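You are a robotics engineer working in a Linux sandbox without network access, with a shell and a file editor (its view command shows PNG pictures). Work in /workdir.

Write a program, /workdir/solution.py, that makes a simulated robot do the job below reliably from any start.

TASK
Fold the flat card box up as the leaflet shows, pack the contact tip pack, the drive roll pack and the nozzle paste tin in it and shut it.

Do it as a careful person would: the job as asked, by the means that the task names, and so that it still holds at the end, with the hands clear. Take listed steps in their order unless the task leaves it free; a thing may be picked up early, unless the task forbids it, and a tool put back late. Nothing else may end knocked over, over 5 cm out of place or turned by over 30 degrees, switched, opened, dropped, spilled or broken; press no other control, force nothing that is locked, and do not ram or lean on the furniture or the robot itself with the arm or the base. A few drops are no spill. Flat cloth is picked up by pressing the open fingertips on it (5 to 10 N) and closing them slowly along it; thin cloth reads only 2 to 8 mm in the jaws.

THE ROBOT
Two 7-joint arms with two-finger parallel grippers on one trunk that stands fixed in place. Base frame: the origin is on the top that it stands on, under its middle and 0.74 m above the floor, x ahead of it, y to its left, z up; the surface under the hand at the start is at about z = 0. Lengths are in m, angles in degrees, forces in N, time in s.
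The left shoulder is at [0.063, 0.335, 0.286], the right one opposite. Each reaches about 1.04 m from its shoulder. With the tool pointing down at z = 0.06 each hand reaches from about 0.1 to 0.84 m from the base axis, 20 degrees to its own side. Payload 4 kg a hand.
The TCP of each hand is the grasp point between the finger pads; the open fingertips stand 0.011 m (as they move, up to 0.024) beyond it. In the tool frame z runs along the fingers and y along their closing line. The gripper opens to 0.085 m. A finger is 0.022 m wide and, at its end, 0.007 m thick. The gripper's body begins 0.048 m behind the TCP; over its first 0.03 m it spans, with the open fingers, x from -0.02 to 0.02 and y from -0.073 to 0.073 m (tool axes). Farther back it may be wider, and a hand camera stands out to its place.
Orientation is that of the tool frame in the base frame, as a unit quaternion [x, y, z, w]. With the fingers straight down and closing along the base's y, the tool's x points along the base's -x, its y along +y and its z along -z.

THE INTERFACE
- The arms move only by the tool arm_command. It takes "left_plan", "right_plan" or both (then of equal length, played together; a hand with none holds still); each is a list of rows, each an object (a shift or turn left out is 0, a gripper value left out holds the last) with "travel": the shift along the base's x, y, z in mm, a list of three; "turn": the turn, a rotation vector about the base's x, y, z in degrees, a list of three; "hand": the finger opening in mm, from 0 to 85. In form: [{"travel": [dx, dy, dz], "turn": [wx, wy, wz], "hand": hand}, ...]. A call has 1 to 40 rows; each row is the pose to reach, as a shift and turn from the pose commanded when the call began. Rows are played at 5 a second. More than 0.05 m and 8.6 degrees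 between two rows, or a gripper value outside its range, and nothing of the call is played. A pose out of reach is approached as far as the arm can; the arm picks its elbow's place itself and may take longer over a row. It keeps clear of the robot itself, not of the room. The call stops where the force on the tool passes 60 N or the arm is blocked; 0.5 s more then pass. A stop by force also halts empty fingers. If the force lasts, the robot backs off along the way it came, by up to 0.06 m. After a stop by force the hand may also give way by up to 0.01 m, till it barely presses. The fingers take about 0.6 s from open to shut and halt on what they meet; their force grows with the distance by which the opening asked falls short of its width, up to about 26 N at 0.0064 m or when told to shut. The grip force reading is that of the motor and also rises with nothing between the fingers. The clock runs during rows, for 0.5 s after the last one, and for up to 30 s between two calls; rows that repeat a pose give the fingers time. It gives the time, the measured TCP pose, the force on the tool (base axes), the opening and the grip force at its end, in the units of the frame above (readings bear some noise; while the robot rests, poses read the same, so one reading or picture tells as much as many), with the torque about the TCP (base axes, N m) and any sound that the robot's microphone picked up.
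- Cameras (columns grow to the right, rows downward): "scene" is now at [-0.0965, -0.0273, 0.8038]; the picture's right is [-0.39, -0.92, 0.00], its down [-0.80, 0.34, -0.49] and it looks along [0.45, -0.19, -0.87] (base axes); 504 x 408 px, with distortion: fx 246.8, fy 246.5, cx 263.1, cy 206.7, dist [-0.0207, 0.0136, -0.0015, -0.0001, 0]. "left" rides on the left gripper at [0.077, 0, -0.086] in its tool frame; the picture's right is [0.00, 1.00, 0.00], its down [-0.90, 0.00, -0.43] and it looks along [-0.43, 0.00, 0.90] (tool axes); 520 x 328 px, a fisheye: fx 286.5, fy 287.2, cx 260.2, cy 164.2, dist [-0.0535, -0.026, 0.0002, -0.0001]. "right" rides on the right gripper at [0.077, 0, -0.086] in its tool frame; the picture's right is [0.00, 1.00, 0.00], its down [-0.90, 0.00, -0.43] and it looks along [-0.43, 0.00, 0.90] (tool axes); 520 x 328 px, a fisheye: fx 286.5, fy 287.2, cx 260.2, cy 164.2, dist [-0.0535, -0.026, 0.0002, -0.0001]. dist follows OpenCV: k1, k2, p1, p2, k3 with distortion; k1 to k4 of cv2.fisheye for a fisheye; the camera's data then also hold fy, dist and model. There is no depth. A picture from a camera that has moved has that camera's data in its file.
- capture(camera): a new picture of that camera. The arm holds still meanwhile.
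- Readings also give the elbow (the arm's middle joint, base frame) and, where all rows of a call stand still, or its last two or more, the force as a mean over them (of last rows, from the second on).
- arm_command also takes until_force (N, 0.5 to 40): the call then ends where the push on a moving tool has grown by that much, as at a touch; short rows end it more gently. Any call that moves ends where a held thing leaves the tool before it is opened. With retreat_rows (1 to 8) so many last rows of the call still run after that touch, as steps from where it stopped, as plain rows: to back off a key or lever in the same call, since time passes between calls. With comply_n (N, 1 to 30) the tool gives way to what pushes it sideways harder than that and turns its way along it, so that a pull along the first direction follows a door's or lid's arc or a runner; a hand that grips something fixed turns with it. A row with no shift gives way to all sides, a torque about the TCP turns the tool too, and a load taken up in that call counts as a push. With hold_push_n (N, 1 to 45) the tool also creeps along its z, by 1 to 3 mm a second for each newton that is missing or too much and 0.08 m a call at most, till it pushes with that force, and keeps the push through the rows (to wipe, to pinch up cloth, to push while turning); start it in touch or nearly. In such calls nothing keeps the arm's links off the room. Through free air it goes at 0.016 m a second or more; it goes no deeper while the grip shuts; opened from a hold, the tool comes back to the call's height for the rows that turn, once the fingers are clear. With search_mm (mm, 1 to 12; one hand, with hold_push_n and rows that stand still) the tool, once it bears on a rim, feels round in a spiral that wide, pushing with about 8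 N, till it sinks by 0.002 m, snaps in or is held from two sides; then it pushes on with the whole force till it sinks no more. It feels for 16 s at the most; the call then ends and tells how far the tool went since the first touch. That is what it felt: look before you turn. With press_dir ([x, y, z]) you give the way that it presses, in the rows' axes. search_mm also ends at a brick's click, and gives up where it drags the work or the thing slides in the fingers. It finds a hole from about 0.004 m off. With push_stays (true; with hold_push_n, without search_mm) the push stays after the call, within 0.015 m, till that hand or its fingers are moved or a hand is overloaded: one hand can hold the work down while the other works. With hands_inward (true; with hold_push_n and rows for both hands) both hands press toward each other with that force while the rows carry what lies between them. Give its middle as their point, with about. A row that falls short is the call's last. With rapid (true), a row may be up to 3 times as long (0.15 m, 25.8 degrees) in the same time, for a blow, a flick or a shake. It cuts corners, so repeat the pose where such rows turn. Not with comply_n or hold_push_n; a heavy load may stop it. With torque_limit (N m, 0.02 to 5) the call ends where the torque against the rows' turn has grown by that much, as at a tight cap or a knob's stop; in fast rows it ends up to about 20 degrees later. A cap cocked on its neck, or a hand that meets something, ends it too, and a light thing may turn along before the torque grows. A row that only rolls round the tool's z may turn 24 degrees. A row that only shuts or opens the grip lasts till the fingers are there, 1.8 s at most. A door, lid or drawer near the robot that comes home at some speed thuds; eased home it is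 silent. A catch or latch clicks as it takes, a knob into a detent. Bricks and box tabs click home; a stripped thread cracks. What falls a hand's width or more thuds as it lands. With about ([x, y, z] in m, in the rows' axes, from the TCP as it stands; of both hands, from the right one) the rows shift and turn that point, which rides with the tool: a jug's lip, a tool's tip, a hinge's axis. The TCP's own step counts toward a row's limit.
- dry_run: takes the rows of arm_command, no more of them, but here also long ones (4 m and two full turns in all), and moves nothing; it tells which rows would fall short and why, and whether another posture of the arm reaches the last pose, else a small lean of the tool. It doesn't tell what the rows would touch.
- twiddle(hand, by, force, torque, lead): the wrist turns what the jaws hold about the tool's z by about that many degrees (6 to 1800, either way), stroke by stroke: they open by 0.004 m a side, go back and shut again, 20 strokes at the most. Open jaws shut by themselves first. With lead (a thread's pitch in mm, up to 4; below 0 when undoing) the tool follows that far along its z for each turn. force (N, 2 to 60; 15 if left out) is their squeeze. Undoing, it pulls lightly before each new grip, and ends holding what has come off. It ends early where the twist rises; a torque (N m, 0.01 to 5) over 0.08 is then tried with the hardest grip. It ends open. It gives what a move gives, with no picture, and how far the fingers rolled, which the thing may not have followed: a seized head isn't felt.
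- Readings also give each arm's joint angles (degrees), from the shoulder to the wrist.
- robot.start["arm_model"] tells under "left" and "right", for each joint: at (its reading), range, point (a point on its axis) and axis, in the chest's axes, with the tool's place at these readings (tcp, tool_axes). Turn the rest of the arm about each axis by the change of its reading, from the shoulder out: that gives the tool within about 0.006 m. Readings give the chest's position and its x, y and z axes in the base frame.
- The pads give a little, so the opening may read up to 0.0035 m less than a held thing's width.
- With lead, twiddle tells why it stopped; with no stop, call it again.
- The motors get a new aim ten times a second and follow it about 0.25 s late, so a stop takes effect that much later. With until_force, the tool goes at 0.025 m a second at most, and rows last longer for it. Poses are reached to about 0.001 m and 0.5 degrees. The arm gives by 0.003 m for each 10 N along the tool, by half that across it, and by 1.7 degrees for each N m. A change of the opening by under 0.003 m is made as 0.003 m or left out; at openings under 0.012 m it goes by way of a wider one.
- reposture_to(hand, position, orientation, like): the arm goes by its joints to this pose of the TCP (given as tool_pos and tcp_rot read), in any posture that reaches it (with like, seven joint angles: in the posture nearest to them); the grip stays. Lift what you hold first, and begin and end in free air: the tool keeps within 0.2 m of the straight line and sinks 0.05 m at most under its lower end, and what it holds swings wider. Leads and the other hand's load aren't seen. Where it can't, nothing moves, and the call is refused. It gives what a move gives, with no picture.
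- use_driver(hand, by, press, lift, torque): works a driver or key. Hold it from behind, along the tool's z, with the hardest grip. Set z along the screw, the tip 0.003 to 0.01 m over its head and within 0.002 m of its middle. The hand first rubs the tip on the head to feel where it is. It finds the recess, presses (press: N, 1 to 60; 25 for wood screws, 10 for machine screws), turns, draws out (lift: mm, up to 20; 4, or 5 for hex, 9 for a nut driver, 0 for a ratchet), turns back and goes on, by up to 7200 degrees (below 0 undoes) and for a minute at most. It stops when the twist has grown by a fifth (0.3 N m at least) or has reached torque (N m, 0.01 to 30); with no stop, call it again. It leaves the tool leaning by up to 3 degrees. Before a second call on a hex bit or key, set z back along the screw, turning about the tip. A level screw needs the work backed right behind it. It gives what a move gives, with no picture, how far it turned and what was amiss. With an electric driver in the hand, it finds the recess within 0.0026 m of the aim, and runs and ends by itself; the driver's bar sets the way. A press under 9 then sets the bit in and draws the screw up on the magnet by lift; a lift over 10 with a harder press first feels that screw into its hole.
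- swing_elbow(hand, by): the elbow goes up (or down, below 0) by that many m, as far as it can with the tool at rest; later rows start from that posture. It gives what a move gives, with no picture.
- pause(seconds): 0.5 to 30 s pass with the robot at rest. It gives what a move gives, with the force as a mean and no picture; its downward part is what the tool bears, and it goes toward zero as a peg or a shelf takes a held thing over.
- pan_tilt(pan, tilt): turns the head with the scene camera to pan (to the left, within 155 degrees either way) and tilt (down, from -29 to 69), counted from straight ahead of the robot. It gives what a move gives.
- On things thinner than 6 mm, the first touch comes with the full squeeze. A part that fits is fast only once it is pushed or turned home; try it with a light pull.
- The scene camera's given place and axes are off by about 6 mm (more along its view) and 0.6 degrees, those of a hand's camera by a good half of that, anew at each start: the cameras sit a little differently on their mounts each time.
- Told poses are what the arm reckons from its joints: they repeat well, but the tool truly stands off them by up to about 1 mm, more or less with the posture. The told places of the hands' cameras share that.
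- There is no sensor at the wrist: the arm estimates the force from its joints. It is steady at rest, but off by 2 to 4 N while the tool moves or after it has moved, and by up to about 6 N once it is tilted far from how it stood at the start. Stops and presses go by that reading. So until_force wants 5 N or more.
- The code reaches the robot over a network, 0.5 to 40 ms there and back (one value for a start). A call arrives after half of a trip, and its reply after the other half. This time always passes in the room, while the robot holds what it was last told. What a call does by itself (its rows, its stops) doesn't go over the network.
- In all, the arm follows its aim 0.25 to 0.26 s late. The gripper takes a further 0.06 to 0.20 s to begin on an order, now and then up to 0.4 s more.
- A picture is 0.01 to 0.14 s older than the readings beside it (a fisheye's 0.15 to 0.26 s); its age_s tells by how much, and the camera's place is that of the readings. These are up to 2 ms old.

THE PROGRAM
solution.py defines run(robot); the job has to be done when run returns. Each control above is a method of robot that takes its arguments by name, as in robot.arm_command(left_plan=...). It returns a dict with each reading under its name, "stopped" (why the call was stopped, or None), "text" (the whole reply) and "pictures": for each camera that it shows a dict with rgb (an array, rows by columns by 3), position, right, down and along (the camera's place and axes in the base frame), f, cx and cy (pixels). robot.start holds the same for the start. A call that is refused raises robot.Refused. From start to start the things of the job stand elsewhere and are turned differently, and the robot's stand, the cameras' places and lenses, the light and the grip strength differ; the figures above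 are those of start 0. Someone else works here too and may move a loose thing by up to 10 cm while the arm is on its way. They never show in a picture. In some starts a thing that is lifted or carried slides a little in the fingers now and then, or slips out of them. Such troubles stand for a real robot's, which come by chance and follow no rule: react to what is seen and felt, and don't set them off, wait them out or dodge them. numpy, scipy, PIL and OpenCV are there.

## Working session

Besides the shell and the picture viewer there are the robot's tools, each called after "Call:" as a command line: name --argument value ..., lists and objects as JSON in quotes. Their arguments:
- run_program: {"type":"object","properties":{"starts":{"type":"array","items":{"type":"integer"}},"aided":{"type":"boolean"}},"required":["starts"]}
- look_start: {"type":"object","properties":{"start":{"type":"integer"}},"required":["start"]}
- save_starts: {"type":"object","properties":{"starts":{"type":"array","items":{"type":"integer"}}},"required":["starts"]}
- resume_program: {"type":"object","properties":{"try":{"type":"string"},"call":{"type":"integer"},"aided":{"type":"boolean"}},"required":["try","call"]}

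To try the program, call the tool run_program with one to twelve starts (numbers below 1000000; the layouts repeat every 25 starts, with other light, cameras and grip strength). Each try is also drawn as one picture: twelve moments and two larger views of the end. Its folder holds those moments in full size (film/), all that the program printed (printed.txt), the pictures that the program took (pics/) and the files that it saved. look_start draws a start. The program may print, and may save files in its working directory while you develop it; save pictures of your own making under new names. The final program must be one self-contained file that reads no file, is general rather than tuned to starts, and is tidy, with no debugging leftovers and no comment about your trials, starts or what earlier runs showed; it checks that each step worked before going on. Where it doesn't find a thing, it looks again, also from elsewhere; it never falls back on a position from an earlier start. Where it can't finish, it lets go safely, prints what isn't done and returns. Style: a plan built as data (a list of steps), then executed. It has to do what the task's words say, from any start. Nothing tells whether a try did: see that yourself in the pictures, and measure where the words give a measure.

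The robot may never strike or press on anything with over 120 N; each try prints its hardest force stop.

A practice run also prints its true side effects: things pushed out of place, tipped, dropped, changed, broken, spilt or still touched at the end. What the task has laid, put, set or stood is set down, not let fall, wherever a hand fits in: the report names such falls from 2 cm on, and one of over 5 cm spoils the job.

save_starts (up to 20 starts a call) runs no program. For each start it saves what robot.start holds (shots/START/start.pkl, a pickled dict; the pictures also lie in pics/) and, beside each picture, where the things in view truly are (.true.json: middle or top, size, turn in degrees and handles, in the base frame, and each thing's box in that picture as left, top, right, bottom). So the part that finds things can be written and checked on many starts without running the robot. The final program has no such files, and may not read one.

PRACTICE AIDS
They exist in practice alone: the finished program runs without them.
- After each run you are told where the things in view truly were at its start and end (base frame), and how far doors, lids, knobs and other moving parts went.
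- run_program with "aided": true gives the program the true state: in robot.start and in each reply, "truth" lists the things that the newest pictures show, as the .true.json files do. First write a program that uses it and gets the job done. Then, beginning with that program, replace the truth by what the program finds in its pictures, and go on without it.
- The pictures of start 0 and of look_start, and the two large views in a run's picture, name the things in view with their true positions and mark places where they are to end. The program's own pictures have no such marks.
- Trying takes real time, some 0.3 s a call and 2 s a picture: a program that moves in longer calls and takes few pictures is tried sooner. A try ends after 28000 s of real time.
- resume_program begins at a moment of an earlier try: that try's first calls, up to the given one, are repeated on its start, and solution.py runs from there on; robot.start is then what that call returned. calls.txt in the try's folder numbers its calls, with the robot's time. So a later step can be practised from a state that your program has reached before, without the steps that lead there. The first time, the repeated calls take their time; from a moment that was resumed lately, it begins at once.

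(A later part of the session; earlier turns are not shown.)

```bash
cd /workdir && cat src/f3_eyes.py src/c_world.py dev/debug.py dev/mk.sh dev/cl.py dev/load.py
```

```text
# ---------------------------------------------------------------- keeping track of things

HEAD = vec(-120, 0, 800)


class Eyes:
    """Keeps the scene up to date from the cameras."""

    def __init__(self, rig, scene):
        self.rig, self.scene, self.tracker = rig, scene, Tracker(scene)
        self.loose = set()     # creases that have been folded and are free to swing
        self.unseen = {}       # creases that have been worked and not seen since, with their angles before
        self.lost = True       # whether the box has to be looked for afresh
        self.handled = False   # whether it has been handled since the last look
        self.faced, self.panorama = None, []

    def picture(self, camera):
        hiding = {hand: np.r_[:10] if hand == camera else np.r_[:len(BALL_RADII)] for hand in HANDS}
        balls = np.vstack([np.column_stack([self.rig.body(hand), BALL_RADII])[hiding[hand]] for hand in HANDS] + [TRUNK_BALLS])
        balls = np.vstack([balls] + [(*self.rig.aim[hand][:3, 3], 42) for hand in HANDS if self.rig.is_holding(hand)])
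        reply = self.rig.call("capture", camera=camera)
        log_picture(self, camera, reply)
        return View(self.tracker.cameras[camera], reply["pictures"][camera], balls[:, :3], balls[:, 3] + 3)

    def turn_head(self, pan, tilt):
        self.rig.take(self.rig.call("pan_tilt", pan=float(np.clip(pan, -150, 150)), tilt=float(min(tilt, 68))), ())

    def look(self, point, hands):
        """Pictures from the hands and from the head, which turns toward the point."""
        if self.faced is None or norm(point - self.faced) > 150:
            x, y, z = point - HEAD
            self.turn_head(np.degrees(np.arctan2(y, x)), np.degrees(np.arctan2(-z, np.hypot(x, y))))
            self.faced = point
        self.rig.wait(0.5)
        return [self.picture(camera) for camera in (*hands, "scene")]

    def look_round(self):
        self.faced, self.panorama = None, []
        for pan in (-144, -72, 0, 72, 144):
            self.turn_head(pan, 58)
            self.rig.wait(0.5)
            self.panorama.append(self.picture("scene"))

    def survey(self):
        """Finds the bench, the leaflet, the box and those items that the head can see."""
        scene = self.scene
        self.look_round()
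        if scene.bench is None:
            scene.bench, scene.bench_half = find_bench(self.panorama)
            scene.leaflet = find_leaflet(self.panorama, scene.bench, scene.bench_half - 90, 40)
        self.note_items(self.panorama, [name for name in ITEMS if scene.box is None])
        self.place_box_afresh()

    def sharpen(self):
        """Goes over the first pictures again, once it is known how the cameras sit."""
        self.scene.leaflet = find_leaflet(self.panorama, self.scene.leaflet, (24, 24), 5)
        self.note_items(self.panorama)

    def doubt(self, shift, yaw, expected=()):
        """Takes note that the box has been handled, and of the angles that this was meant to leave."""
        self.handled, self.tracker.spread = True, self.tracker.widened(shift, yaw, dict.fromkeys(self.loose, 3.5))
        for name in expected:
            self.unseen.setdefault(name, self.scene.angles.get(name, 0))
            self.tracker.settle(name, expected[name], 3)
            self.loose.add(name)

    def lock(self, angles):
        """Takes note of creases that are now held at known angles."""
        for name, angle in angles.items():
            self.tracker.settle(name, angle, 0.6)
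            self.unseen.pop(name, None)
            self.loose.discard(name)

    def trial(self, views, box, shift, creases):
        """A fit that begins with a search over the whole range of the creases, given with their earlier angles."""
        expected, leads = self.scene.angles, {}
        guesses = [{**expected, **{name: before + share * (expected[name] - before) for name, before in creases.items()}}
                   for share in np.linspace(1, 0, 9 if creases else 1)]
        angles = max(guesses, key=lambda angles: agreement(views, box, angles) + 2 * CLEAR_LEAD * (angles is guesses[0]))
        for name in sorted(creases, key=CREASES.index):
            angles[name], leads[name] = scan_crease(views, box, angles, name, 360)
        spread = self.tracker.widened(shift, shift / 4, {name: 3 if lead > CLEAR_LEAD else 8 for name, lead in leads.items()})
        return self.tracker.fit(views, box, angles, spread), leads

    def adopt(self, views, fit, leads):
        """Takes the fit over if it matches the views, and tells whether it does."""
        self.lost = fit.match < 0.8
        if not self.lost:
            self.tracker.adopt(fit)
            for name in leads:
                angle, lead = scan_crease(views, fit.box, fit.angles, name, 18)
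                self.tracker.settle(name, angle, 2 if lead > CLEAR_LEAD else 8)
                if min(lead, leads[name] + 2) > CLEAR_LEAD:
                    self.unseen.pop(name, None)
        log_leads(self, leads, fit)
        return not self.lost

    def doubtful_creases(self):
        return {**{name: self.scene.angles[name] for name in self.loose}, **self.unseen}

    def place_box_afresh(self):
        """Finds the box in the head's pictures, whichever way round it lies."""
        views = sorted(self.panorama, key=lambda view: -view.at(view.card, bench_points(self.scene, 20)).sum())[:2]
        trials = [self.trial(views, box, 12, creases) for box in find_box(views, self.scene) for creases in ({}, self.doubtful_creases())]
        if not self.adopt(views, *max(trials, key=lambda trial: trial[0].match)):
            raise Trouble("the box does not look as it should")
        self.handled = True
        log_box(self, 'afresh')

    def watch_box(self, hands, within=np.inf):
        """Sees where the box is and how it is folded; it is a setback if it is not within so much of where it was."""
        before = self.scene.box
        views, self.handled = self.look(apply(before, 60 * Y), hands), False
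        for shift, creases in ((1.5, self.unseen), (12, self.unseen), (6, self.doubtful_creases())):
            if self.adopt(views, *self.trial(views, before, shift, creases)):
                break
        log_box(self, shift)
        if self.lost or apart(before, self.scene.box) @ vec(1, 2) > within:
            raise Trouble("the box is not where it was")
        self.check_items(views)
        return views

    def note_items(self, views, names=ITEMS):
        """Looks for the items all over the bench; gives those that it finds."""
        found = {name: find_item(views, self.scene, name, bench_points(self.scene, 8, 14)) for name in names}
        found = {name: frame for name, frame in found.items() if frame is not None}
        self.scene.items.update(found)
        log_items(self, found)
        return found

    def check_items(self, views):
        """Forgets an item's place if the table is bare there, and looks for it again."""
        for name, frame in list(self.scene.items.items()):
            if max(view.at(-view.kind, apply(frame, item_points(ITEMS[name], -9, 9))).mean() for view in views) > 0.75:
                del self.scene.items[name]
                log('   gone', name)
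                self.note_items(views, [name])

    def spot_item(self, name, point, hands):
        return name in self.note_items(self.look(point, hands), [name])

    def watch_item(self, name, hand, within):
        """How the item's place differs from what was known, as a shift and turn; it is a setback if that is much."""
        before = self.scene.items.pop(name)
        if not self.spot_item(name, before[:3, 3], [hand]):
            raise Trouble(f"the {name} is no longer there")
        now = self.scene.items[name]
        spin = 0 if ITEMS[name].round else (yaw_of(now) - yaw_of(before) + 90) % 180 - 90
        if apart(before, now)[0] > within or abs(spin) > 20:
            raise Trouble(f"the {name} is not where it was")
        return flat_pose(*now[:2, 3], yaw_of(before) + spin) @ np.linalg.inv(before)

    def item_in_box(self, name):
        """The item's frame in the box frame, if it is seen to lie in the box."""
        box = self.scene.box
        found = find_item(self.look(box[:3, 3], HANDS), self.scene, name, apply(box, patch(*[np.arange(-64, 65, 8)] * 2, 17)))
        return None if found is None else np.linalg.inv(box) @ found

    def likely_places(self, name):
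        """Where the head saw most of the item's colour, then the middles of the parts of the bench that it did not see bare."""
        scene, spots = self.scene, bench_points(self.scene, 10, 9)
        spots = spots[(scene.distance(spots) > 15) & (scene.inset(spots) > 30)]
        tint = np.max([view.at(item_tint(view, name) * ~blind_pixels(view, scene), spots) for view in self.panorama], 0)
        places = [spots[tint.argmax()]]
        spots = spots[(np.max([view.at(-view.kind, spots) for view in self.panorama], 0) < 0.5) & (scene.box_distance(spots) > 20)][::2]
        while len(spots) and len(places) < 9:
            near = norm(spots[:, None] - spots) < 170
            cluster = near[near.sum(1).argmax()]
            places.append(spots[cluster].mean(0))
            spots = spots[~cluster]
        return places
# ---------------------------------------------------------------- the box and the room

CARD = 3.0
SIDE_X, EAR_Y, WALL_Y, WALL_HEIGHT, WALL_TOP = 86.5, 73.3, 76.6, 53.0, 7.0
LID_Y, FLAP_Y, WING_X, TUCK = 129.6, 273.0, 82.0, 45.0
INNER_EDGE, TAB = -188.0, 3.0


@dataclass
class Panel:
    parent: str
    hinge: np.ndarray    # a point of the crease, in the flat blank
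    out: np.ndarray      # from the crease toward the free edge
    outline: np.ndarray


def blank_panels():
    def panel(parent, hinge, out, outline):
        return Panel(parent, vec(*hinge, CARD / 2), out, np.array([(*point, CARD / 2) for point in outline], float))

    def both_halves(half):
        return half + [(-x, y) for x, y in reversed(half)]

    top, inner, edge = -WALL_Y - WALL_HEIGHT, -WALL_Y - WALL_HEIGHT - WALL_TOP, SIDE_X + WALL_HEIGHT
    panels = {
        "floor": panel(None, (0, 0), X, both_halves([(SIDE_X, -WALL_Y), (SIDE_X, WALL_Y)])),
        "front": panel("floor", (0, -WALL_Y), -Y, both_halves([(88, top), (88, -WALL_Y)])),
        "top": panel("front", (0, top), -Y, both_halves([(83.2, inner), (83.2, top)])),
        "inner": panel("top", (0, inner), -Y, both_halves([(80.3, INNER_EDGE), (83.2, inner)])),
        "back": panel("floor", (0, WALL_Y), Y, both_halves([(88, WALL_Y), (88, LID_Y)])),
        "lid": panel("back", (0, LID_Y), Y, both_halves([(WING_X, LID_Y), (WING_X, FLAP_Y)])),
        "flap": panel("lid", (0, FLAP_Y), Y, both_halves([(77.6, FLAP_Y), (65.5, FLAP_Y + TUCK)]))}
    for sx in (1, -1):
        panels["side", sx] = panel("floor", (sx * SIDE_X, 0), sx * X, [
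            (sx * SIDE_X, -EAR_Y), (sx * edge, -EAR_Y), (sx * edge, EAR_Y), (sx * SIDE_X, EAR_Y)])
        for sy in (1, -1):
            panels["ear", sx, sy] = panel(("side", sx), (sx * SIDE_X, sy * EAR_Y), sy * Y, [
                (sx * x, sy * y) for x, y in ((89.5, EAR_Y), (137.7, EAR_Y), (137.7, 113.5), (128, 132.7), (89.5, 132.7))])
        panels["wing", sx] = panel("lid", (sx * WING_X, 200), sx * X, [
            (sx * x, y) for x, y in ((82, 135), (97, 141.5), (113, 159), (127, 185), (127, 248.5), (82, 267))])
    return panels


def slab_planes(outline):
    """The faces of a convex panel as outward normals and offsets, repeated to a fixed number."""
    normals = unit(np.cross(np.roll(outline, -1, 0) - outline, Z))
    normals *= np.sign(((outline - outline.mean(0)) * normals).sum(1))[:, None]
    return np.resize(np.vstack([(*Z, CARD), (*-Z, 0), np.column_stack([normals, (normals * outline).sum(1)])]), (8, 4))


PANELS = blank_panels()
PANEL_PLANES = np.array([slab_planes(panel.outline) for panel in PANELS.values()])


def panel_frames(angles):
    """For each panel, what takes a point of the flat blank to its place in the box frame."""
    frames = {None: np.eye(4)}
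    for name, panel in PANELS.items():
        frames[name] = frames[panel.parent] @ about(panel.hinge, np.cross(panel.out, Z), angles.get(name, 0))
    return frames


def panel_blocks(angles):
    frames, blocks = panel_frames(angles), []
    for name, panel in PANELS.items():
        low, high = panel.outline.min(0), panel.outline.max(0)
        blocks.append((frames[name] @ pose((low + high) / 2), (high - low + CARD * Z) / 2))
    return blocks


def card_points(angles, spacing=14):
    """Points along the outlines of all panels, in the box frame."""
    frames, points = panel_frames(angles), []
    for name, panel in PANELS.items():
        for a, b in zip(panel.outline, np.roll(panel.outline, -1, 0)):
            points.append(apply(frames[name], np.linspace(a, b, int(np.linalg.norm(b - a) / spacing) + 1, endpoint=False)))
    return np.vstack(points)


LEAFLET_FACE = np.array([(-210, -96.5, 0), (210, -96.5, 0), (210, 56, 265), (-210, 56, 265)], float)
LEAFLET_PLANES = np.array([(1, 0, 0, 210), (-1, 0, 0, 210), (0, 0, 1, 266), (0, -1, 0, 96.5), (0, 1, 0, 96.5),
                           (0, -0.867, 0.499, 84), (0, 0.989, 0.151, 97)])
TRUNK_RODS = [(vec(0, 0, -50), vec(0, 0, 40), 56), (vec(-15, 0, 100), vec(-170, 0, 780), 37),
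              (vec(-170, 0, 800), vec(-97, 0, 800), 90)] + [(top * vec(1, 1, 0), top, 52) for top in SHOULDER.values()]
TRUNK_BALLS = np.array([(*point, radius) for start, end, radius in TRUNK_RODS[:2] + TRUNK_RODS[3:] + [(vec(0, 0, 85), vec(70, 0, 85), 32)]
                        for point in np.linspace(start, end, int(norm(end - start) / 30) + 1) if point[2] > 20])
TRUNK_PLATE = (pose([-25, 0, 85]), vec(120, 32, 16))


@dataclass
class Scene:
    """What is known of the bench and the things on it."""
    bench: np.ndarray = None         # its frame, with y toward the back wall
    bench_half: np.ndarray = None
    leaflet: np.ndarray = None
    box: np.ndarray = None
    angles: dict = field(default_factory=dict)
    items: dict = field(default_factory=dict)

    def inset(self, points):
        """How far inside the bench's edges the points are."""
        local = np.abs(unapply(self.bench, points))
        return np.minimum(self.bench_half[0] - local[..., 0], self.bench_half[1] - local[..., 1])

    def distance(self, points, card=False):
        """From the points to the trunk, the back wall, the leaflet and the items. Flat card slides under the trunk."""
        gaps = [rod_distance(points, *rod) for rod in TRUNK_RODS] + [block_distance(points, *TRUNK_PLATE)]
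        if card:
            gaps = [np.where(points[..., 2] < CARD, 99, np.min(gaps, 0))]
        rail = np.interp(points[..., 2], (140, 190, 260, 310), (8, 45, 45, 8))
        gaps.append(self.bench_half[1] - rail - unapply(self.bench, points)[..., 1])
        local = unapply(self.leaflet, points)
        gaps.append(np.max([local @ plane[:3] - plane[3] for plane in LEAFLET_PLANES], 0))
        gaps += [ITEMS[name].distance(points, frame) for name, frame in self.items.items()]
        return np.min(gaps, 0)

    def box_distance(self, points):
        local = unapply(self.box, points)
        return np.min([block_distance(local, *block) for block in panel_blocks(self.angles)], 0)


@dataclass
class Item:
    size: np.ndarray
    tint: tuple    # weights of warmth and greenness, and the least that their sum is on its coloured parts
    round: bool = False
    bright_from: float = 0    # below this height it mirrors the table

    def distance(self, points, frame):
        if self.round:
            local = unapply(frame, points)
            return np.maximum(norm(local[..., :2]) - self.size[0] / 2, local[..., 2] - self.size[2])
        return block_distance(points, frame, self.size * vec(.5, .5, 1))


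ITEMS = {"contact tip pack": Item(vec(62, 42, 18), (-1, -1, 0.62)),
         "drive roll pack": Item(vec(75, 40, 18), (-0.1, 1, 0.18)),
         "nozzle paste tin": Item(vec(50, 50, 19), (0.05, -1, 0.13), True, 12)}




# ---------------------------------------------------------------- DEVELOPMENT ONLY
import time, json, pickle
np.set_printoptions(precision=1,suppress=True,linewidth=150)
def log(*a): print(*a)
def cpu(): return f'cpu {time.process_time():.0f}'
MOCK=False; VERBOSE=False; RIG=None
def log_reply(rig,o):
    if not MOCK:
        with open('contact.txt','a') as f:
            for h in HANDS: f.write(json.dumps(dict(h=h,t=o['clock'],aim=rig.aim[h].round(4).tolist(),m=rig.measured(h).round(4).tolist(),F=list(o[h+'_contact_force']),T=list(o[h+'_torque']),q=list(o[h+'_joint angles']),w=o[h+'_gripper_width'],stop=o['stopped']))+'\n')
    for l in o['text'].split('\n'):
        k=l.split(':')[0]
        if k in('clock','chest position','chest axes','head pan, tilt') or k.startswith(('left_','right_')) or 'joints allow' in k or 'as much as was asked' in l or not l: continue
        print('   !',o['clock'],l[:170])
def log_stride(rig,h,q):
    d=np.array(rig.reading[h+'_joint angles'])-q
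    if np.abs(d).max()>12 or VERBOSE: print('  stride',h,rig.reading['clock'],np.round(q),'off',np.round(d))
def log_fit(tr,match,change): tr.match=match
def log_bear(rig,h,further,force):
    if VERBOSE: print('     bear',round(further,1),'want',force,'felt',-rig.force(h))
TN={'front wall':'front','wall top':'top','inner wall':'inner','back wall':'back','lid':'lid','lid flap':'flap'}
for _n,_s in(('right',1),('left',-1)):
    TN[_n+' side']=('side',_s); TN[_n+' lid wing']=('wing',_s); TN[_n+' front ear']=('ear',_s,-1); TN[_n+' back ear']=('ear',_s,1)
def short(k): return k if isinstance(k,str) else 'RL'[k[1]<0]+('' if len(k)<3 else 'bf'[k[2]<0])+k[0]
def read_truth(T):
    out=dict(angles={},items={})
    for t in T:
        if 'centre' not in t: continue
        n=t['name']; f=flat_pose(t['centre'][0]*1000,t['centre'][1]*1000,t.get('yaw',0))
        if 'now' in t: out['angles'][TN[n[14:]]]=t['now']
        elif n=='flat card box':
            tilt=t['tilt']; out['tilt']=tilt; out['box']=f@flat_pose(0,-WALL_Y*(1-cos_sin(tilt)[0]),0)
        elif n=='leaflet': out['leaflet']=f
        elif n in ITEMS: out['items'][n]=f; out[n]=t
    return out
def peek(tag,only=('back','lid','flap','wing')):
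    if MOCK: return
    T=read_truth(RIG.robot.capture(camera='left').get('truth',[])+RIG.robot.capture(camera='right').get('truth',[]))
    print('  peek',tag,' '.join(sorted(f'{short(k)}={v:.0f}' for k,v in T['angles'].items() if any(o in short(k) for o in only))),*[RIG.force(h) for h in HANDS])
_print=print
def print(*a,**k):
    if MOCK: return _print(*a,**k)
    with open('log.txt','a') as f: _print(*a,file=f)
    if LOUD or str(a[0]).startswith(('Setback','Traceback')) or (str(a[0]).startswith('Not done') and not SAID): _print(*a)
    if str(a[0]).startswith('Not done'): SAID.append(1)
LOUD=False; SAID=[]
def save_state(cell,plan):
    e=cell.eyes
    with open(MOCK+'.pkl' if MOCK else 'states.pkl','ab') as f: pickle.dump(dict(clock=cell.rig.reading['clock'],scene=cell.scene.__dict__,shape=cell.shape,packed=cell.packed,plan=[[str(s) for s in st] for st in plan],
        eyes={k:getattr(e,k,None) for k in('loose','unseen','lost','handled')},spread=hasattr(e,'tracker') and e.tracker.spread,cams=hasattr(e,'tracker') and {k:c.__dict__ for k,c in e.tracker.cameras.items()},first=len(cell.first_looks)),f)
def restore(robot,folder):
    global LOUD; LOUD=True
    S=[]
    with open('/workdir/runs/'+folder+'/states.pkl','rb') as f:
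        while True:
            try: S.append(pickle.load(f))
            except EOFError: break
    s=[s for s in S if s['clock']<=robot.start['clock']+.05][-1]; cell=Cell(robot); cell.scene.__dict__.update(s['scene']); cell.shape,cell.packed=s['shape'],s['packed']
    cell.eyes.__dict__.update(s['eyes']); cell.eyes.tracker.spread=s['spread']; cell.first_looks=[]; cell.eyes.panorama=[None]
    for k,c in s['cams'].items(): cell.eyes.tracker.cameras[k].__dict__.update(c)
    names=sum(s['plan'],[]); plan=[[x for x in st if str(x) in names] for st in make_plan()]
    return cell,[st for st in plan if st]
_run=run
def run(robot):
    try: _run(robot)
    except Exception:
        import traceback; print('Traceback '+' | '.join(l.strip() for l in traceback.format_exc().split('\n') if l.strip() and not set(l.strip())<=set('~^'))[-420:])
TRUTH=dict(angles={},items={}); FRESH=[]; LOOK=[0]
def log_picture(eyes,camera,reply):
    global RIG; RIG=eyes.rig; t=reply.get('truth',[]); FRESH.extend(t)
    if MOCK: return
    pic=dict(reply['pictures'][camera]); pic['rgb']=cv2.imencode('.png',pic['rgb'])[1]; e=eyes
    with open('looks.pkl','ab') as f:
        pickle.dump(dict(n=LOOK[0],cam=camera,pic=pic,truth=t,reading={k:v for k,v in e.rig.reading.items() if k not in('pictures','truth','text','arm_model')},scene=e.scene.__dict__,
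            eyes={k:getattr(e,k) for k in('loose','unseen')},spread=e.tracker.spread,cams={k:c.__dict__ for k,c in e.tracker.cameras.items()}),f)
def log_leads(eyes,leads,fit): eyes.leads=leads; eyes.tracker.match=fit.match
def fresh_truth():
    T=read_truth(FRESH); TRUTH['angles'].update(T['angles']); TRUTH['items'].update(T['items']); return T
def log_box(eyes,tag):
    T=fresh_truth(); sc=eyes.scene; out=[]; FRESH.clear()
    if 'box' in T and sc.box is not None: out.append(f"err {unapply(T['box'],sc.box[:3,3])[:2]} {wrap(yaw_of(sc.box)-yaw_of(T['box'])):.1f}"+(f" TILT {T['tilt']}" if T['tilt']>2 else ''))
    for k in CREASES:
        a=sc.angles.get(k,0); t=T['angles'].get(k)
        if k in eyes.leads or (t is not None and abs(a-t)>5): out.append(f"{short(k)} {a:.0f}"+('' if t is None else f"({t:.0f})"+'!'*int(abs(a-t)>8))+(f" c{eyes.leads[k]:.0f}" if k in eyes.leads else '')+'?'*(k in eyes.unseen))
    log(f"  look {LOOK[0]} t{eyes.rig.reading['clock']:.0f} {'LOST ' if eyes.lost else ''}{tag} m{eyes.tracker.match:.2f} sd{eyes.tracker.place_error():.1f}",*out); LOOK[0]+=1
def log_items(eyes,found):
    fresh_truth(); T=TRUTH
    if found: log('  items',LOOK[0],*[n[:3]+(f" {apart(f,T['items'][n])[0]:.1f}/{0 if ITEMS[n].round else (yaw_of(f)-yaw_of(T['items'][n])+90)%180-90:.0f}" if n in T['items'] else f' {f[:2,3]}') for n,f in found.items()])
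    if found: LOOK[0]+=1
#!/bin/bash
# dev build (real eyes, logs errors against truth when aided): dev/mk.sh [extra files]
cd /workdir; cat src/[a-i]*.py dev/debug.py "$@" > solution.py
import sys,json,numpy as np
np.set_printoptions(precision=1,suppress=True,linewidth=170)
d,t0,t1=sys.argv[1],float(sys.argv[2]),float(sys.argv[3]); hs=sys.argv[4:] or['left','right']
for l in open(d+'/contact.txt'):
    r=json.loads(l)
    if t0<=r['t']<=t1 and r['h'] in hs:
        a,m=np.array(r['aim']),np.array(r['m']); print(r['t'],r['h'][0],'m',m[:3,3],'aim-m',a[:3,3]-m[:3,3],'F',np.array(r['F']),'T',np.array(r['T']),'w',round(r['w']*1000,1),'q',np.round(r['q']).astype(int),(r['stop'] or '')[:30])
import sys,types,glob,pickle,json,time,numpy as np,cv2
sys.path.insert(0,'/workdir/dev')
M=types.ModuleType('sol'); sys.modules['sol']=M
for f in sorted(glob.glob('/workdir/src/*.py'))+['/workdir/dev/debug.py']: exec(compile(open(f).read(),f,'exec'),M.__dict__)
M.MOCK='/tmp/x'
globals().update({k:v for k,v in M.__dict__.items() if not k.startswith('__')})
def records(d):
    out=[]
    with open(d+'/looks.pkl','rb') as f:
        while True:
            try: r=pickle.load(f)
            except Exception: return out
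            r['pic']['rgb']=cv2.imdecode(r['pic']['rgb'],1); out.append(r)
class FakeRobot:
    def __init__(s,reading): s.start=reading
def bodies(reading):
    rig=Rig(FakeRobot(reading)); return np.vstack([rig.body(h) for h in HANDS]+[TRUNK_BALLS[:,:3]]),np.r_[BALL_RADII,BALL_RADII,TRUNK_BALLS[:,3]]+3
def draw(im,view,pts,col,r=1):
    k=im.shape[0]/view.light.shape[0]
    for u,v in view.project(pts):
        if u>-900: cv2.circle(im,(int(round((u+.5)*k-.5)),int(round((v+.5)*k-.5))),r,col,-1)
def tile(ims,n,path='/workdir/pics/v.png'):
    h=max(i.shape[0] for i in ims); w=max(i.shape[1] for i in ims); S=np.zeros((h*((len(ims)+n-1)//n),w*n,3),np.uint8)
    for k,i in enumerate(ims): S[h*(k//n):h*(k//n)+i.shape[0],w*(k%n):w*(k%n)+i.shape[1]]=i
    cv2.imwrite(path,S[...,::-1])
def states(p):
    out=[]
    with open(p,'rb') as f:
        while True:
            try: out.append(pickle.load(f))
            except Exception: return out
def plan_view(sc,boxes=(),dots=None,k=.4):
    im=np.full((int(1700*k),int(1500*k),3),255,np.uint8); P=lambda p:np.column_stack([(p[:,0]+600)*k,(850-p[:,1])*k]).astype(np.int32)
    sq=np.array([(-1,-1,0),(1,-1,0),(1,1,0),(-1,1,0)],float)
    cv2.fillPoly(im,[P(apply(sc.bench,sq*[*sc.bench_half,0]))],(200,215,235)); cv2.fillPoly(im,[P(apply(sc.leaflet,sq*[210,96.5,0]))],(220,220,160))
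    if dots is not None:
        for p in P(dots): cv2.circle(im,tuple(map(int,p)),1,(0,150,0),-1)
    for p in [vec(0,0,0),*SHOULDER.values()]: cv2.circle(im,tuple(map(int,P(p[None])[0])),int(54*k),(90,90,90),-1)
    for n,f in sc.items.items(): cv2.fillPoly(im,[P(apply(f,sq*ITEMS[n].size/2))],(200,0,200))
    for i,b in enumerate([sc.box,*boxes]):
        F=panel_frames(sc.angles)
        for n,p in PANELS.items(): cv2.polylines(im,[P(apply(b@F[n],p.outline))],True,(160,90,0) if i==0 else (255,0,0),1)
    return im
```

```bash
cd /workdir && cat src/d_plan.py src/a_geometry.py
```

```text
# ---------------------------------------------------------------- choosing postures and routes

@dataclass
class Way:
    """One way for a hand to do something: the poses that it passes, in the frame of the thing."""
    poses: np.ndarray
    opening: float = 0
    cost: float = 0
    detail: dict = field(default_factory=dict)
    hand: str = None
    joints: np.ndarray = None
    merit: float = -9


def rate(hand, ways, frame, scene):
    """Those of the ways that the hand can take, best first, each with its posture and merit."""
    poses = frame @ np.array([way.poses for way in ways])
    opening = np.array([way.opening for way in ways], float)[:, None]
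    span = norm(poses[..., :3, 3] - WRIST_TO_TIP * poses[..., :3, 2] - SHOULDER[hand])
    kept = np.flatnonzero((span.min(1) > 255) & (span.max(1) < 722))
    if not len(kept):
        return []
    room = (scene.distance(hand_balls(poses[kept], opening[kept])) - HAND_BALLS[:, 3]).min((1, 2))
    tips = poses[kept][..., :3, 3]
    room = np.minimum(room, np.where(tips[..., 2] < 2 * CARD, scene.inset(tips) - 10, np.inf).min(1))
    kept, room = kept[room > 6], room[room > 6]
    if not len(kept):
        return []
    joints, elbow, spare = inverse(hand, poses[kept])
    for k in range(1, joints.shape[1]):
        flipped = np.abs(joints[:, k, :, 0, 4] - joints[:, k - 1, :, 0, 4]) > 90
        joints[:, k] = np.where(flipped[..., None, None], joints[:, k, :, ::-1], joints[:, k])
    margin = (np.minimum(joints - JOINT_LOW, JOINT_HIGH - joints) * vec(1, 1, 1, 3, 1, 1, 1)).min((1, 4))
    jump = np.abs(np.diff(joints[..., :5], axis=1, prepend=joints[:, :1, ..., :5])).max((1, 4))
    jump = np.maximum(jump, np.abs(np.diff(joints[..., 6], axis=1, prepend=joints[:, :1, ..., 6])).max(1) - 90)
    arm_room = (scene.distance(arm_balls(hand, poses[kept][:, :, None], elbow)) - ARM_RADIUS).min((1, 3))
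    slack = np.minimum(np.minimum(margin / 25, (75 - jump) / 30), arm_room[..., None] / 40)
    slack = np.minimum(slack, np.minimum(np.minimum(room / 22, spare.min(1) / 45), 1)[:, None, None])
    twist = np.abs(joints[..., 4]).max(1)
    merit = np.where(slack > 0.28, slack - np.abs(SWIVELS)[:, None] / 250 - twist / 900, -9).reshape(len(kept), -1)
    joints = joints.reshape(joints.shape[:2] + (-1, 7))
    rated = [replace(ways[index], hand=hand, joints=joints[k, :, merit[k].argmax()], merit=merit[k].max() - ways[index].cost)
             for k, index in enumerate(kept) if merit[k].max() > -9]
    return sorted(rated, key=lambda way: -way.merit)


def best_single(ways, frame, scene, hands=HANDS):
    rated = [way for hand in hands for way in rate(hand, ways, frame, scene)[:1]]
    return max(rated, key=lambda way: way.merit, default=None)


@dataclass
class Choice:
    work: Way = None
    hold: Way = None
    merit: float = -9


def best_pair(works, holds, frame, scene):
    """The best working way and holding way that are in line and leave room for each other."""
    best = Choice()
    for hand in HANDS:
        workers = rate(hand, works, frame, scene)[:12]
        holders = rate(OTHER[hand], holds, frame, scene) if workers and workers[0].merit > best.merit else []
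        if not holders:
            continue
        waiting, held = [body_balls(OTHER[hand], np.array([way.joints[k] for way in holders]), 0) for k in (0, -1)]
        spots, merits = np.array([way.poses[1][:3, 3] for way in holders]), np.array([way.merit for way in holders])
        for work in workers:
            aside = np.abs(unapply(work.detail["frame"], spots)[:, 1]) if "frame" in work.detail else 0 * merits
            fit = np.flatnonzero((aside < 16) & (merits + 0.1 > best.merit))[:120]
            if work.merit > best.merit and len(fit):
                bodies = body_balls(hand, work.joints, work.opening)
                gap = np.minimum(body_gap(bodies, held[fit]).min(0), body_gap(bodies[:1], waiting[fit])[0])
                merit = np.minimum(np.minimum(work.merit, merits[fit] + 0.1), gap / 30) + 0.05 * (merits[fit] - 1)
                merit[gap < 9] = -9
                if merit.max() > best.merit:
                    best = Choice(work, holders[fit[merit.argmax()]], merit.max())
    return best


GOOD, FAIR = 0.42, 0.08
FOOTING = np.array([(-45, -40, 0), (45, -40, 0), (-45, 50, 0), (45, 50, 0), (0, 95, 0)], float)


@dataclass
class Job:
    """A piece of work on the box: its ways, the holds that go with it and the shapes that the box takes."""
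    works: list
    holds: list
    states: list
    footing: np.ndarray = field(default_factory=lambda: FOOTING)
    hands: tuple = HANDS
    moves_with_box: bool = True

    @cached_property
    def card(self):
        return np.unique(np.vstack([card_points(angles, 20) for angles in self.states]).round(), axis=0)

    def choose(self, box, scene):
        raised = self.card[self.card[:, 2] > CARD]
        if scene.distance(apply(box, raised)).min() < 5 or scene.inset(apply(box, self.footing)).min() < 0:
            return Choice()
        if self.holds:
            return best_pair(self.works, self.holds, box, scene)
        work = best_single(self.works, box, scene, self.hands)
        return Choice(work, None, work.merit) if work else Choice()


def find_slide(start, goal, grips, scene):
    """The best way to slide the box straight from one place to another by one of the grips, if there is one."""
    distance, angle = apart(start, goal)
    frames = np.array([between(start, goal, share) for share in np.linspace(0, 1, int(distance / 12 + angle / 3) + 2)])
    room = scene.distance(placed(frames, card_points(scene.angles)), card=True)
    inset = scene.inset(placed(frames, FOOTING)).min(1)
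    if (room < np.minimum(room[0] - 2, 5)).any() or inset.min() < min(inset[0] - 2, 8):
        return None
    keys = [between(start, goal, share) for share in np.linspace(0, 1, int(angle / 30 + distance / 120) + 3)]
    ways = [replace(grip, poses=np.array([keys[0] @ grip.poses[0]] + [key @ grip.poses[1] for key in keys]
                                         + [keys[-1] @ grip.poses[0]]), detail={"grip": grip.poses[1], "goal": goal})
            for grip in grips]
    best = best_single(ways, np.eye(4), scene)
    return best if best and best.merit > FAIR else None


class Stations:
    """The places before the trunk to which the box could be slid, on a grid of x, y and yaw around where it lies."""
    PITCH = 15
    # A rough hand: x, distance behind the tip and radius of its balls; the last is the wrist.
    BALLS = np.array([(0, 30, 16), (0, 110, 52), (66, 150, 42), (0, WRIST_TO_TIP, 54)])

    def __init__(self, scene, grips, turning):
        self.scene, self.grips = scene, grips
        self.corner = shifted(scene.bench, -scene.bench[:3, :2] @ (scene.bench_half + 90))
        cells = np.mgrid[tuple(slice(0, size, self.PITCH) for size in (*(2 * scene.bench_half + 180), 380))]
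        self.field = scene.distance(apply(self.corner, np.moveaxis(cells, 0, -1)), card=True)
        steps = np.arange(-550, 551, 22)
        frames = grid_frames(scene.box, steps, steps, np.arange(0, 360 if turning else 1, 9))
        self.shape, self.frames = frames.shape[:3], frames.reshape(-1, 4, 4)
        self.start = np.ravel_multi_index((len(steps) // 2, len(steps) // 2, 0), self.shape)

        inset = scene.inset(placed(self.frames, FOOTING)).min(1)
        nodes = np.flatnonzero((inset >= min(inset[self.start] - 1, 10)) & (self.frames[:, 0, 3] >= min(scene.box[0, 3] - 20, 100)))
        room = self.room(nodes, card_points(scene.angles, 30))
        away = norm(np.array(np.unravel_index(nodes, self.shape)[:2]).T - len(steps) // 2)
        free = room >= np.minimum(room[nodes == self.start][0] - 1 + 3 * np.maximum(away - 2, 0), 6)
        nodes, room = nodes[free], room[free]
        movable = np.max([self.promise(hand, grips, nodes) for hand in HANDS], 0) > 0.25
        toll = np.full(len(self.frames), np.inf)
        toll[nodes[movable]] = 1 + np.clip((30 - room[movable]) / 10, 0, 3)
        self.effort = np.full(len(self.frames), np.inf)
        self.effort[self.start] = 0
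        for _ in range(90):
            nearest = ndimage.minimum_filter(self.effort.reshape(self.shape), 3, mode=("nearest", "nearest", "wrap"))
            self.effort = np.minimum(self.effort, nearest.ravel() + toll)

    def gaps(self, points):
        cells = np.moveaxis(unapply(self.corner, points), -1, 0) / self.PITCH
        return ndimage.map_coordinates(self.field, cells, order=1, mode="nearest")

    def room(self, nodes, points):
        return np.concatenate([self.gaps(placed(self.frames[part], points)).min(1)
                               for part in np.array_split(nodes, len(nodes) // 2000 + 1)])

    def promise(self, hand, ways, nodes):
        """A quick guess at the merit of the hand's best way at each of the nodes."""
        best = np.zeros(len(nodes))
        for index in np.random.default_rng(0).permutation(len(ways))[:14]:
            way = ways[index]
            balls = placed(way.poses[1::2], np.column_stack([self.BALLS[:, 0], 0 * self.BALLS[:, 0], -self.BALLS[:, 1]]))
            span = norm(placed(self.frames[nodes], balls[:, -1]) - SHOULDER[hand])
            merit = np.minimum(np.minimum(span.min(1) - 250, 735 - span.max(1)) / 45, 1) - way.cost
            better = np.flatnonzero(merit > best)
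            room = self.gaps(placed(self.frames[nodes[better]], balls.reshape(-1, 3))) - np.tile(self.BALLS[:, 2], len(balls))
            best[better] = np.maximum(best[better], np.minimum(merit[better], room.min(1) / 22))
        return best

    def prospect(self, job, nodes):
        """The same for a whole job."""
        merit = np.zeros(len(nodes))
        able = np.flatnonzero(self.scene.inset(placed(self.frames[nodes], np.vstack([FOOTING, job.footing]))).min(1) > 8)
        able = able[self.room(nodes[able], job.card[job.card[:, 2] > CARD][::7]) > 8]
        for hand in job.hands:
            work = self.promise(hand, job.works, nodes[able])
            fit, work = able[work > 0], work[work > 0]
            hold = self.promise(OTHER[hand], job.holds, nodes[fit]) if job.holds else 1
            merit[fit] = np.maximum(merit[fit], np.minimum(work, hold + 0.15))
        return np.minimum(merit, 0.8)

    def slides(self, node):
        """Straight slides that lead to the node, if there are any."""
        path, moves = [node], np.array(list(product((0, -1, 1), repeat=3)))
        while path[-1] != self.start:
            around = np.ravel_multi_index((np.unravel_index(path[-1], self.shape) + moves).T, self.shape, ("clip", "clip", "wrap"))
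            path.append(around[self.effort[around].argmin()])
        slides, done = [], len(path) - 1
        while done > 0:
            for ahead in np.unique(np.linspace(0, done - 1, 8).astype(int)):
                slide = find_slide(self.frames[path[done]], self.frames[path[ahead]], self.grips, self.scene)
                if slide:
                    break
            else:
                return None
            slides, done = slides + [slide], ahead
        return slides

    def find(self, jobs, later, least, margin):
        """Slides to a place with that margin round the walls, where one of the jobs has more than the least merit."""
        nodes, card = np.flatnonzero(np.isfinite(self.effort)), card_points(self.scene.angles, 30)
        room = self.room(nodes, np.vstack([card[card[:, 2] > CARD], 60 * Z]))
        prospects = np.array([self.prospect(job, nodes) for job in jobs])
        kept = (prospects.max(0) > 0.2) & (room > margin)
        if not kept.any():
            return None
        nodes, prospects = nodes[kept], prospects[:, kept]
        rank = (prospects.max(0) + prospects.sum(0) + 0.5 * sum(self.prospect(job, nodes) for job in later)
                + np.minimum(room[kept], 45) / 80 - self.effort[nodes] / 40)
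        cells, best = np.array(np.unravel_index(nodes, self.shape)).T, None
        for attempt in range(70):
            k = rank.argmax()
            merit = max(jobs[j].choose(self.frames[nodes[k]], self.scene).merit for j in np.argsort(-prospects[:, k])[:2])
            slides = self.slides(nodes[k]) if merit > least else None
            if slides:
                best, least = slides, merit + 0.05
            if best and (least > GOOD + 0.15 or (least > GOOD and attempt > 20)):
                break
            rank -= 0.5 * (np.abs(cells - cells[k]).max(1) <= 1) + 0.1 * (np.abs(cells - cells[k]).max(1) <= 3)
            rank[k] = -np.inf
        return best


class Router:
    """Finds joint-space routes for one arm through free air."""
    WEIGHTS = vec(1, 1, 1, 1, .5, .6, .3)
    rng = np.random.default_rng(0)

    def __init__(self, hand, scene, opening, other_body, caution):
        self.hand, self.scene, self.opening, self.other_body, self.caution = hand, scene, opening, other_body, caution

    def room(self, joints):
        balls = body_balls(self.hand, joints, self.opening)
        gaps = np.minimum(self.scene.distance(balls), balls[..., 2])
        if self.scene.box is not None:
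            low = balls[..., 2] < 330
            gaps[low] = np.minimum(gaps[low], self.scene.box_distance(balls[low]))
        own = norm(balls[:, :-12, None] - balls[:, None, -4:]).min(-1) - ARM_RADIUS
        gaps[:, :-12] = np.minimum(gaps[:, :-12], own)
        return np.minimum((gaps - BALL_RADII).min(-1), body_gap(balls, self.other_body[None])[:, 0] - self.caution)

    def advance(self, first, last):
        """The postures on the way while there is ample room, or as much as at an end of the route that is near."""
        samples = np.linspace(first, last, int(np.abs(last - first).max() / 2.5) + 2)
        wanted = np.min([least + 0.8 * np.abs(samples - end).max(-1) for end, least in self.ends], 0)
        free = self.room(samples) >= np.minimum(wanted, 30)
        return samples if free.all() else samples[:max(free.argmin() - 1, 1)]

    def clear(self, first, last):
        return np.array_equal(self.advance(first, last)[-1], last)

    def guess(self, near, toward):
        """A posture to try: one that lifts the hand from near where it is, or any between the two, roughly."""
        if self.rng.random() < 0.5:
            guess = near + self.rng.random(7) * (toward - near) + self.rng.normal(0, 30, 7)
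        else:
            joints = near + self.rng.uniform(0, 0.7) * (self.rng.random() < 0.5) * (toward - near)
            target = shifted(forward(self.hand, joints)[0], self.rng.normal(0, 60, 3) + self.rng.uniform(30, 260) * Z)
            guess = nearest_posture(self.hand, target @ pose(np.zeros(3), turn(self.rng.normal(size=3), self.rng.uniform(0, 25))), joints)
        return np.clip(guess, JOINT_LOW + 8, JOINT_HIGH - 8)

    def route(self, start, goal, attempts):
        """Grows a tree of routes from either end till they meet."""
        self.ends = list(zip((start, goal), self.room(np.array([start, goal])) - 3))
        if body_gap(body_balls(self.hand, goal[None], self.opening), self.other_body[None]).min() < 3:
            return None
        if self.clear(start, goal):
            return [start, goal]
        trees = ([[start]], [[goal]])
        for attempt in range(attempts):
            mine, theirs = trees[attempt % 2], trees[1 - attempt % 2]
            aim, branches = self.guess(mine[self.rng.integers(len(mine))][-1], theirs[0][0]), []
            for tree in (mine, theirs):
                branch = tree[norm((np.array([branch[-1] for branch in tree]) - aim) * self.WEIGHTS).argmin()]
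                way = self.advance(branch[-1], aim)
                if len(way) < 2:
                    break
                aim = way[-1]
                tree.append(branch + [aim])
                branches.append(tree[-1])
            if len(branches) == 2 and np.array_equal(branches[0][-1], aim):
                return self.shortened((branches[0] + branches[1][-2::-1])[::1 - 2 * (attempt % 2)])
        return None

    def shortened(self, route):
        for _ in range(40):
            first, last = np.sort(self.rng.uniform(0, len(route) - 1, 2))
            a, b = [route[int(at)] + at % 1 * (route[int(at) + 1] - route[int(at)]) for at in (first, last)]
            if int(first) < int(last) and self.clear(a, b):
                route = route[:int(first) + 1] + [a, b] + route[int(last) + 1:]
        kept, at = route[:1], 0
        while at < len(route) - 1:
            at = next(k for k in range(len(route) - 1, at, -1) if k == at + 1 or self.clear(route[at], route[k]))
            kept.append(route[at])
        return kept

    def strides(self, route):
        """The route in strides so short that the tool keeps near the straight line of each."""
        stops = []
        for a, b in zip(route, route[1:]):
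            tips = forward(self.hand, np.linspace(a, b, 9))[0][:, :3, 3]
            bow = rod_distance(tips, tips[0], tips[-1] + 1e-3, 0).max()
            if bow > 90 or tips[:, 2].min() < tips[[0, -1], 2].min() - 25 or np.abs(b - a).max() > 120:
                stops += self.strides([a, (a + b) / 2, b])
            else:
                stops.append(b)
        return stops


"""Fold a flat mailer box, pack three spares in it and shut it.

Lengths are in mm and angles in degrees. A pose is a 4x4 matrix; that of a hand has its origin
at the tip of the shut fingers. The box frame lies under the middle of the box's floor, with y
toward the lid.
"""
import re
from contextlib import suppress
from dataclasses import dataclass, field, replace
from functools import cached_property
from itertools import product

import cv2
import numpy as np
from scipy import linalg, ndimage
from scipy.spatial.transform import Rotation

X, Y, Z = np.eye(3)
HANDS = ("left", "right")
OTHER = {"left": "right", "right": "left"}


class Trouble(Exception):
    """A step did not go as it should."""


class OutOfReach(Trouble):
    """The robot would not go all the way."""


# ---------------------------------------------------------------- geometry

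def vec(*values):
    return np.array(values, float)


def norm(v):
    return np.sqrt(np.einsum("...i,...i", v, v))


def unit(v):
    return v / norm(v)[..., None]


def cos_sin(angle):
    return np.cos(np.radians(angle)), np.sin(np.radians(angle))


def turn(axis, angle):
    return cv2.Rodrigues(unit(axis) * np.radians(angle))[0]


def pose(place, axes=np.eye(3)):
    result = np.eye(4)
    result[:3, :3], result[:3, 3] = axes, place
    return result


def flat_pose(x, y, yaw):
    return pose([x, y, 0], turn(Z, yaw))


def yaw_of(frame):
    return np.degrees(np.arctan2(frame[1, 0], frame[0, 0]))


def wrap(angle):
    return (angle + 180) % 360 - 180


def apply(frame, points):
    return points @ frame[:3, :3].T + frame[:3, 3]


def unapply(frame, points):
    return (points - frame[:3, 3]) @ frame[:3, :3]


def about(point, axis, angle):
    rotation = turn(axis, angle)
    return pose(point - rotation @ point, rotation)


def shifted(frame, shift):
    return pose(shift) @ frame


def upright(camera_side, toward=X, lean=0):
    """Axes of a hand that points down, with its wrist leaning `toward` a level direction."""
    return turn(np.cross(Z, toward), lean) @ np.column_stack([camera_side, np.cross(-Z, camera_side), -Z])


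def between(first, last, share):
    spin = Rotation.from_matrix(last[:3, :3] @ first[:3, :3].T).as_rotvec()
    return pose(first[:3, 3] + share * (last[:3, 3] - first[:3, 3]),
                Rotation.from_rotvec(share * spin).as_matrix() @ first[:3, :3])


def apart(first, last):
    """Distance and angle between two poses."""
    cosine = (np.trace(last[:3, :3] @ first[:3, :3].T) - 1) / 2
    return np.linalg.norm(last[:3, 3] - first[:3, 3]), np.degrees(np.arccos(np.clip(cosine, -1, 1)))


def placed(frames, points):
    """The points [m, 3] in each of the frames [n, 4, 4]."""
    return points @ np.swapaxes(frames[:, :3, :3], 1, 2) + frames[:, None, :3, 3]


def grid_frames(origin, xs, ys, yaws):
    """The origin, shifted and turned about itself in all combinations."""
    x, y, yaw = np.meshgrid(xs, ys, np.radians(yaws), indexing="ij")
    frames = np.tile(np.eye(4), x.shape + (1, 1))
    frames[..., :3, :3], frames[..., 0, 3], frames[..., 1, 3] = spin_matrix(yaw, 0, 1), x, y
    return origin @ frames


def spin_matrix(angle, i, j):
    """Rotations from one axis toward another, by angles in radians."""
    result = np.zeros(np.shape(angle) + (3, 3))
    result[..., 3 - i - j, 3 - i - j] = 1
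    result[..., i, i] = result[..., j, j] = np.cos(angle)
    result[..., j, i] = np.sin(angle)
    result[..., i, j] = -np.sin(angle)
    return result


def block_distance(points, frame, half):
    beyond = np.abs(unapply(frame, points)) - half
    largest = np.maximum(np.maximum(beyond[..., 0], beyond[..., 1]), beyond[..., 2])
    return norm(np.maximum(beyond, 0)) + np.minimum(largest, 0)


def rod_distance(points, start, end, radius):
    along, offset = end - start, points - start
    share = np.clip(offset @ along / (along @ along), 0, 1)
    return norm(offset - share[..., None] * along) - radius
```

```bash
cd /workdir && ls runs | tail -12; ls runs/070_start6; for s in 6 10; do echo == $s; grep -n -A14 "choice roll" runs/070_start$s/log.txt | head -34; done
```

```text
069_start10
069_start13
069_start6
069_start7
070_start10
070_start13
070_start14
070_start17
070_start20
070_start24
070_start6
070_start7
calls.txt
contact.txt
film
film.png
log.txt
looks.pkl
pics
printed.txt
solution.py
states.pkl
== 6
54:choice roll the front wall over the ears and lock it 0.83 left [   0. -202.    3.] [ 0.  0. -1.] hold [ 0.  45.   7.5] [-0.  -0.6 -0.8]
55-  look 30 t480 1.5 m0.98 sd0.8 err [ 0.3 -0.6] -0.2
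56-   catch off -2.9 [12.2 -0.7  4. ] table 0.0
57-   top lag 1.3 1.2
58-   lock 7 9.3 [-3.1  8.4 23.7] 
59-   lock 5 9.3 [-1.6  4.  11.8] 
60-   lock 8 9.3 [-1.4  3.4 13.4] 
61-  look 31 t524 1.5 m0.97 sd0.9 err [ 0.1 -0.9] -0.2 front 51(52) c67 top 42(31)! c41 inner 60(72)! c33
62-Setback: it did not work out to roll the front wall over the ears and lock it
63:choice roll the front wall over the ears and lock it 0.83 left [   0. -202.    3.] [ 0.  0. -1.] hold [ 0.  45.   7.5] [-0.  -0.6 -0.8]
64-  look 32 t531 1.5 m0.96 sd0.9 err [ 0.1 -0.8] -0.4 top 41(31)! inner 60(72)!
65-   ! 552.7 stops so far: 1, the hardest at 64 N
66-   ! 552.7 stopped in row 7 (left hand): the force on the tool passed its limit at 64 N (the readings are from after the stop); the commanded pose is now the measured one
67-   ! 553.9 stops so far: 1, the hardest at 64 N
68-   ! 555.2 stops so far: 1, the hardest at 64 N
69-   ! 557.2 stops so far: 1, the hardest at 64 N
70-Setback: the arm stopped in row 7 (left hand): the force on the tool passed its limit at 64 N (the readings are from after the stop); the commanded pose is now the measured one
71-   ! 558.2 stops so far: 1, the hardest at 64 N
72-  look 33 t558 1.5 m0.85 sd0.9 err [ 0.6 -1.7] -0.4 front 34(34) c5 top 97(59)! c5? inner 78(29)! c8
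73-   inspect top
74-   ! 564.9 stops so far: 1, the hardest at 64 N
75-   ! 566.0 stops so far: 1, the hardest at 64 N
76-   ! 567.0 stops so far: 1, the hardest at 64 N
77-  look 34 t567 1.5 m0.83 sd0.9 err [ 0.7 -0.1] -0.4 top 97(59)! c17 inner 78(29)!
--
79:choice roll the front wall over the ears and lock it 0.83 left [   0. -202.    3.] [ 0.  0. -1.] hold [ 0.  45.   7.5] [-0.  -0.6 -0.8]
80-   ! 569.0 stops so far: 1, the hardest at 64 N
81-   ! 573.1 stops so far: 1, the hardest at 64 N
82-   ! 574.4 stops so far: 1, the hardest at 64 N
83-   ! 575.5 stops so far: 1, the hardest at 64 N
84-  look 35 t576 6 m0.95 sd1.0 err [0.8 0.2] -0.4 front 33(34) c41 top 33(59)! c24 inner 58(29)! c17 Rside 91(90) c47 Rbear 92(92) c10 Rfear 89(92) c10 Lside 90(90) c104 Lbear 93(92) c12 Lfear 90(92) c6
85-   ! 583.5 stops so far: 1, the hardest at 64 N
86-   ! 584.8 stops so far: 1, the hardest at 64 N
87-   ! 585.6 stops so far: 1, the hardest at 64 N
== 10
58:choice roll the front wall over the ears and lock it 0.82 left [   0. -202.    3.] [ 0.  0. -1.] hold [ 0.  45.   7.5] [-0.  -0.6 -0.8]
59-  look 29 t472 1.5 m0.98 sd0.8 err [-0.4 -0.4] 0.1
60-   catch off -2.7 [16.5 -0.7  4.8] table -0.3
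61-   top lag 0.9 3.3
62-   lock 7 10.0 [-1.3  7.3 21. ] 
63-   lock 5 9.2 [-3.3  6.8 17. ] 
64-   lock 8 9.6 [-0.5  3.2 10.8] 
65-  look 30 t515 1.5 m0.97 sd0.9 err [-0.3  0.1] 0.2 front 51(52) c73 top 42(30)! c41 inner 62(72)! c29
66-Setback: it did not work out to roll the front wall over the ears and lock it
67:choice roll the front wall over the ears and lock it 0.82 left [   0. -202.    3.] [ 0.  0. -1.] hold [ 0.  45.   7.5] [-0.  -0.6 -0.8]
68-  look 31 t524 1.5 m0.98 sd0.9 err [-0.6 -0.1] -0.1 top 41(30)! inner 61(72)! Rfear 94(89)
69-   ! 545.7 stops so far: 1, the hardest at 60 N
70-   ! 545.7 stopped in row 6 (left hand): the force on the tool passed its limit at 60 N (the readings are from after the stop); the commanded pose is now the measured one
71-   ! 547.0 stops so far: 1, the hardest at 60 N
72-   ! 548.6 stops so far: 1, the hardest at 60 N
73-   ! 550.5 stops so far: 1, the hardest at 60 N
74-Setback: the arm stopped in row 6 (left hand): the force on the tool passed its limit at 60 N (the readings are from after the stop); the commanded pose is now the measured one
75-   ! 551.5 stops so far: 1, the hardest at 60 N
76-  look 32 t552 12 m0.98 sd0.9 err [ 0.1 -2.3] 0.1 front 18(18) c-35? top 81(60)! c-12? inner 6(27)! c12
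77-   inspect front
78-   ! 561.6 stops so far: 1, the hardest at 60 N
79-   ! 567.3 stops so far: 1, the hardest at 60 N
80-   ! 573.7 stops so far: 1, the hardest at 60 N
81-   ! 580.2 stops so far: 1, the hardest at 60 N
--
86:choice roll the front wall over the ears and lock it 0.83 left [   0. -202.    3.] [ 0.  0. -1.] hold [ 0.  45.   7.5] [-0.  -0.6 -0.8]
87-   ! 590.5 stops so far: 1, the hardest at 60 N
88-   ! 596.9 stops so far: 1, the hardest at 60 N
89-   ! 597.9 stops so far: 1, the hardest at 60 N
90-   ! 603.9 stops so far: 1, the hardest at 60 N
91-   ! 609.8 stops so far: 1, the hardest at 60 N
92-   ! 611.1 stops so far: 1, the hardest at 60 N
93-   ! 612.1 stops so far: 1, the hardest at 60 N
94-  look 34 t612 1.5 m0.98 sd0.8 err [-0.3 -0.8] 0.1 top 77(60)! inner 9(27)!
```

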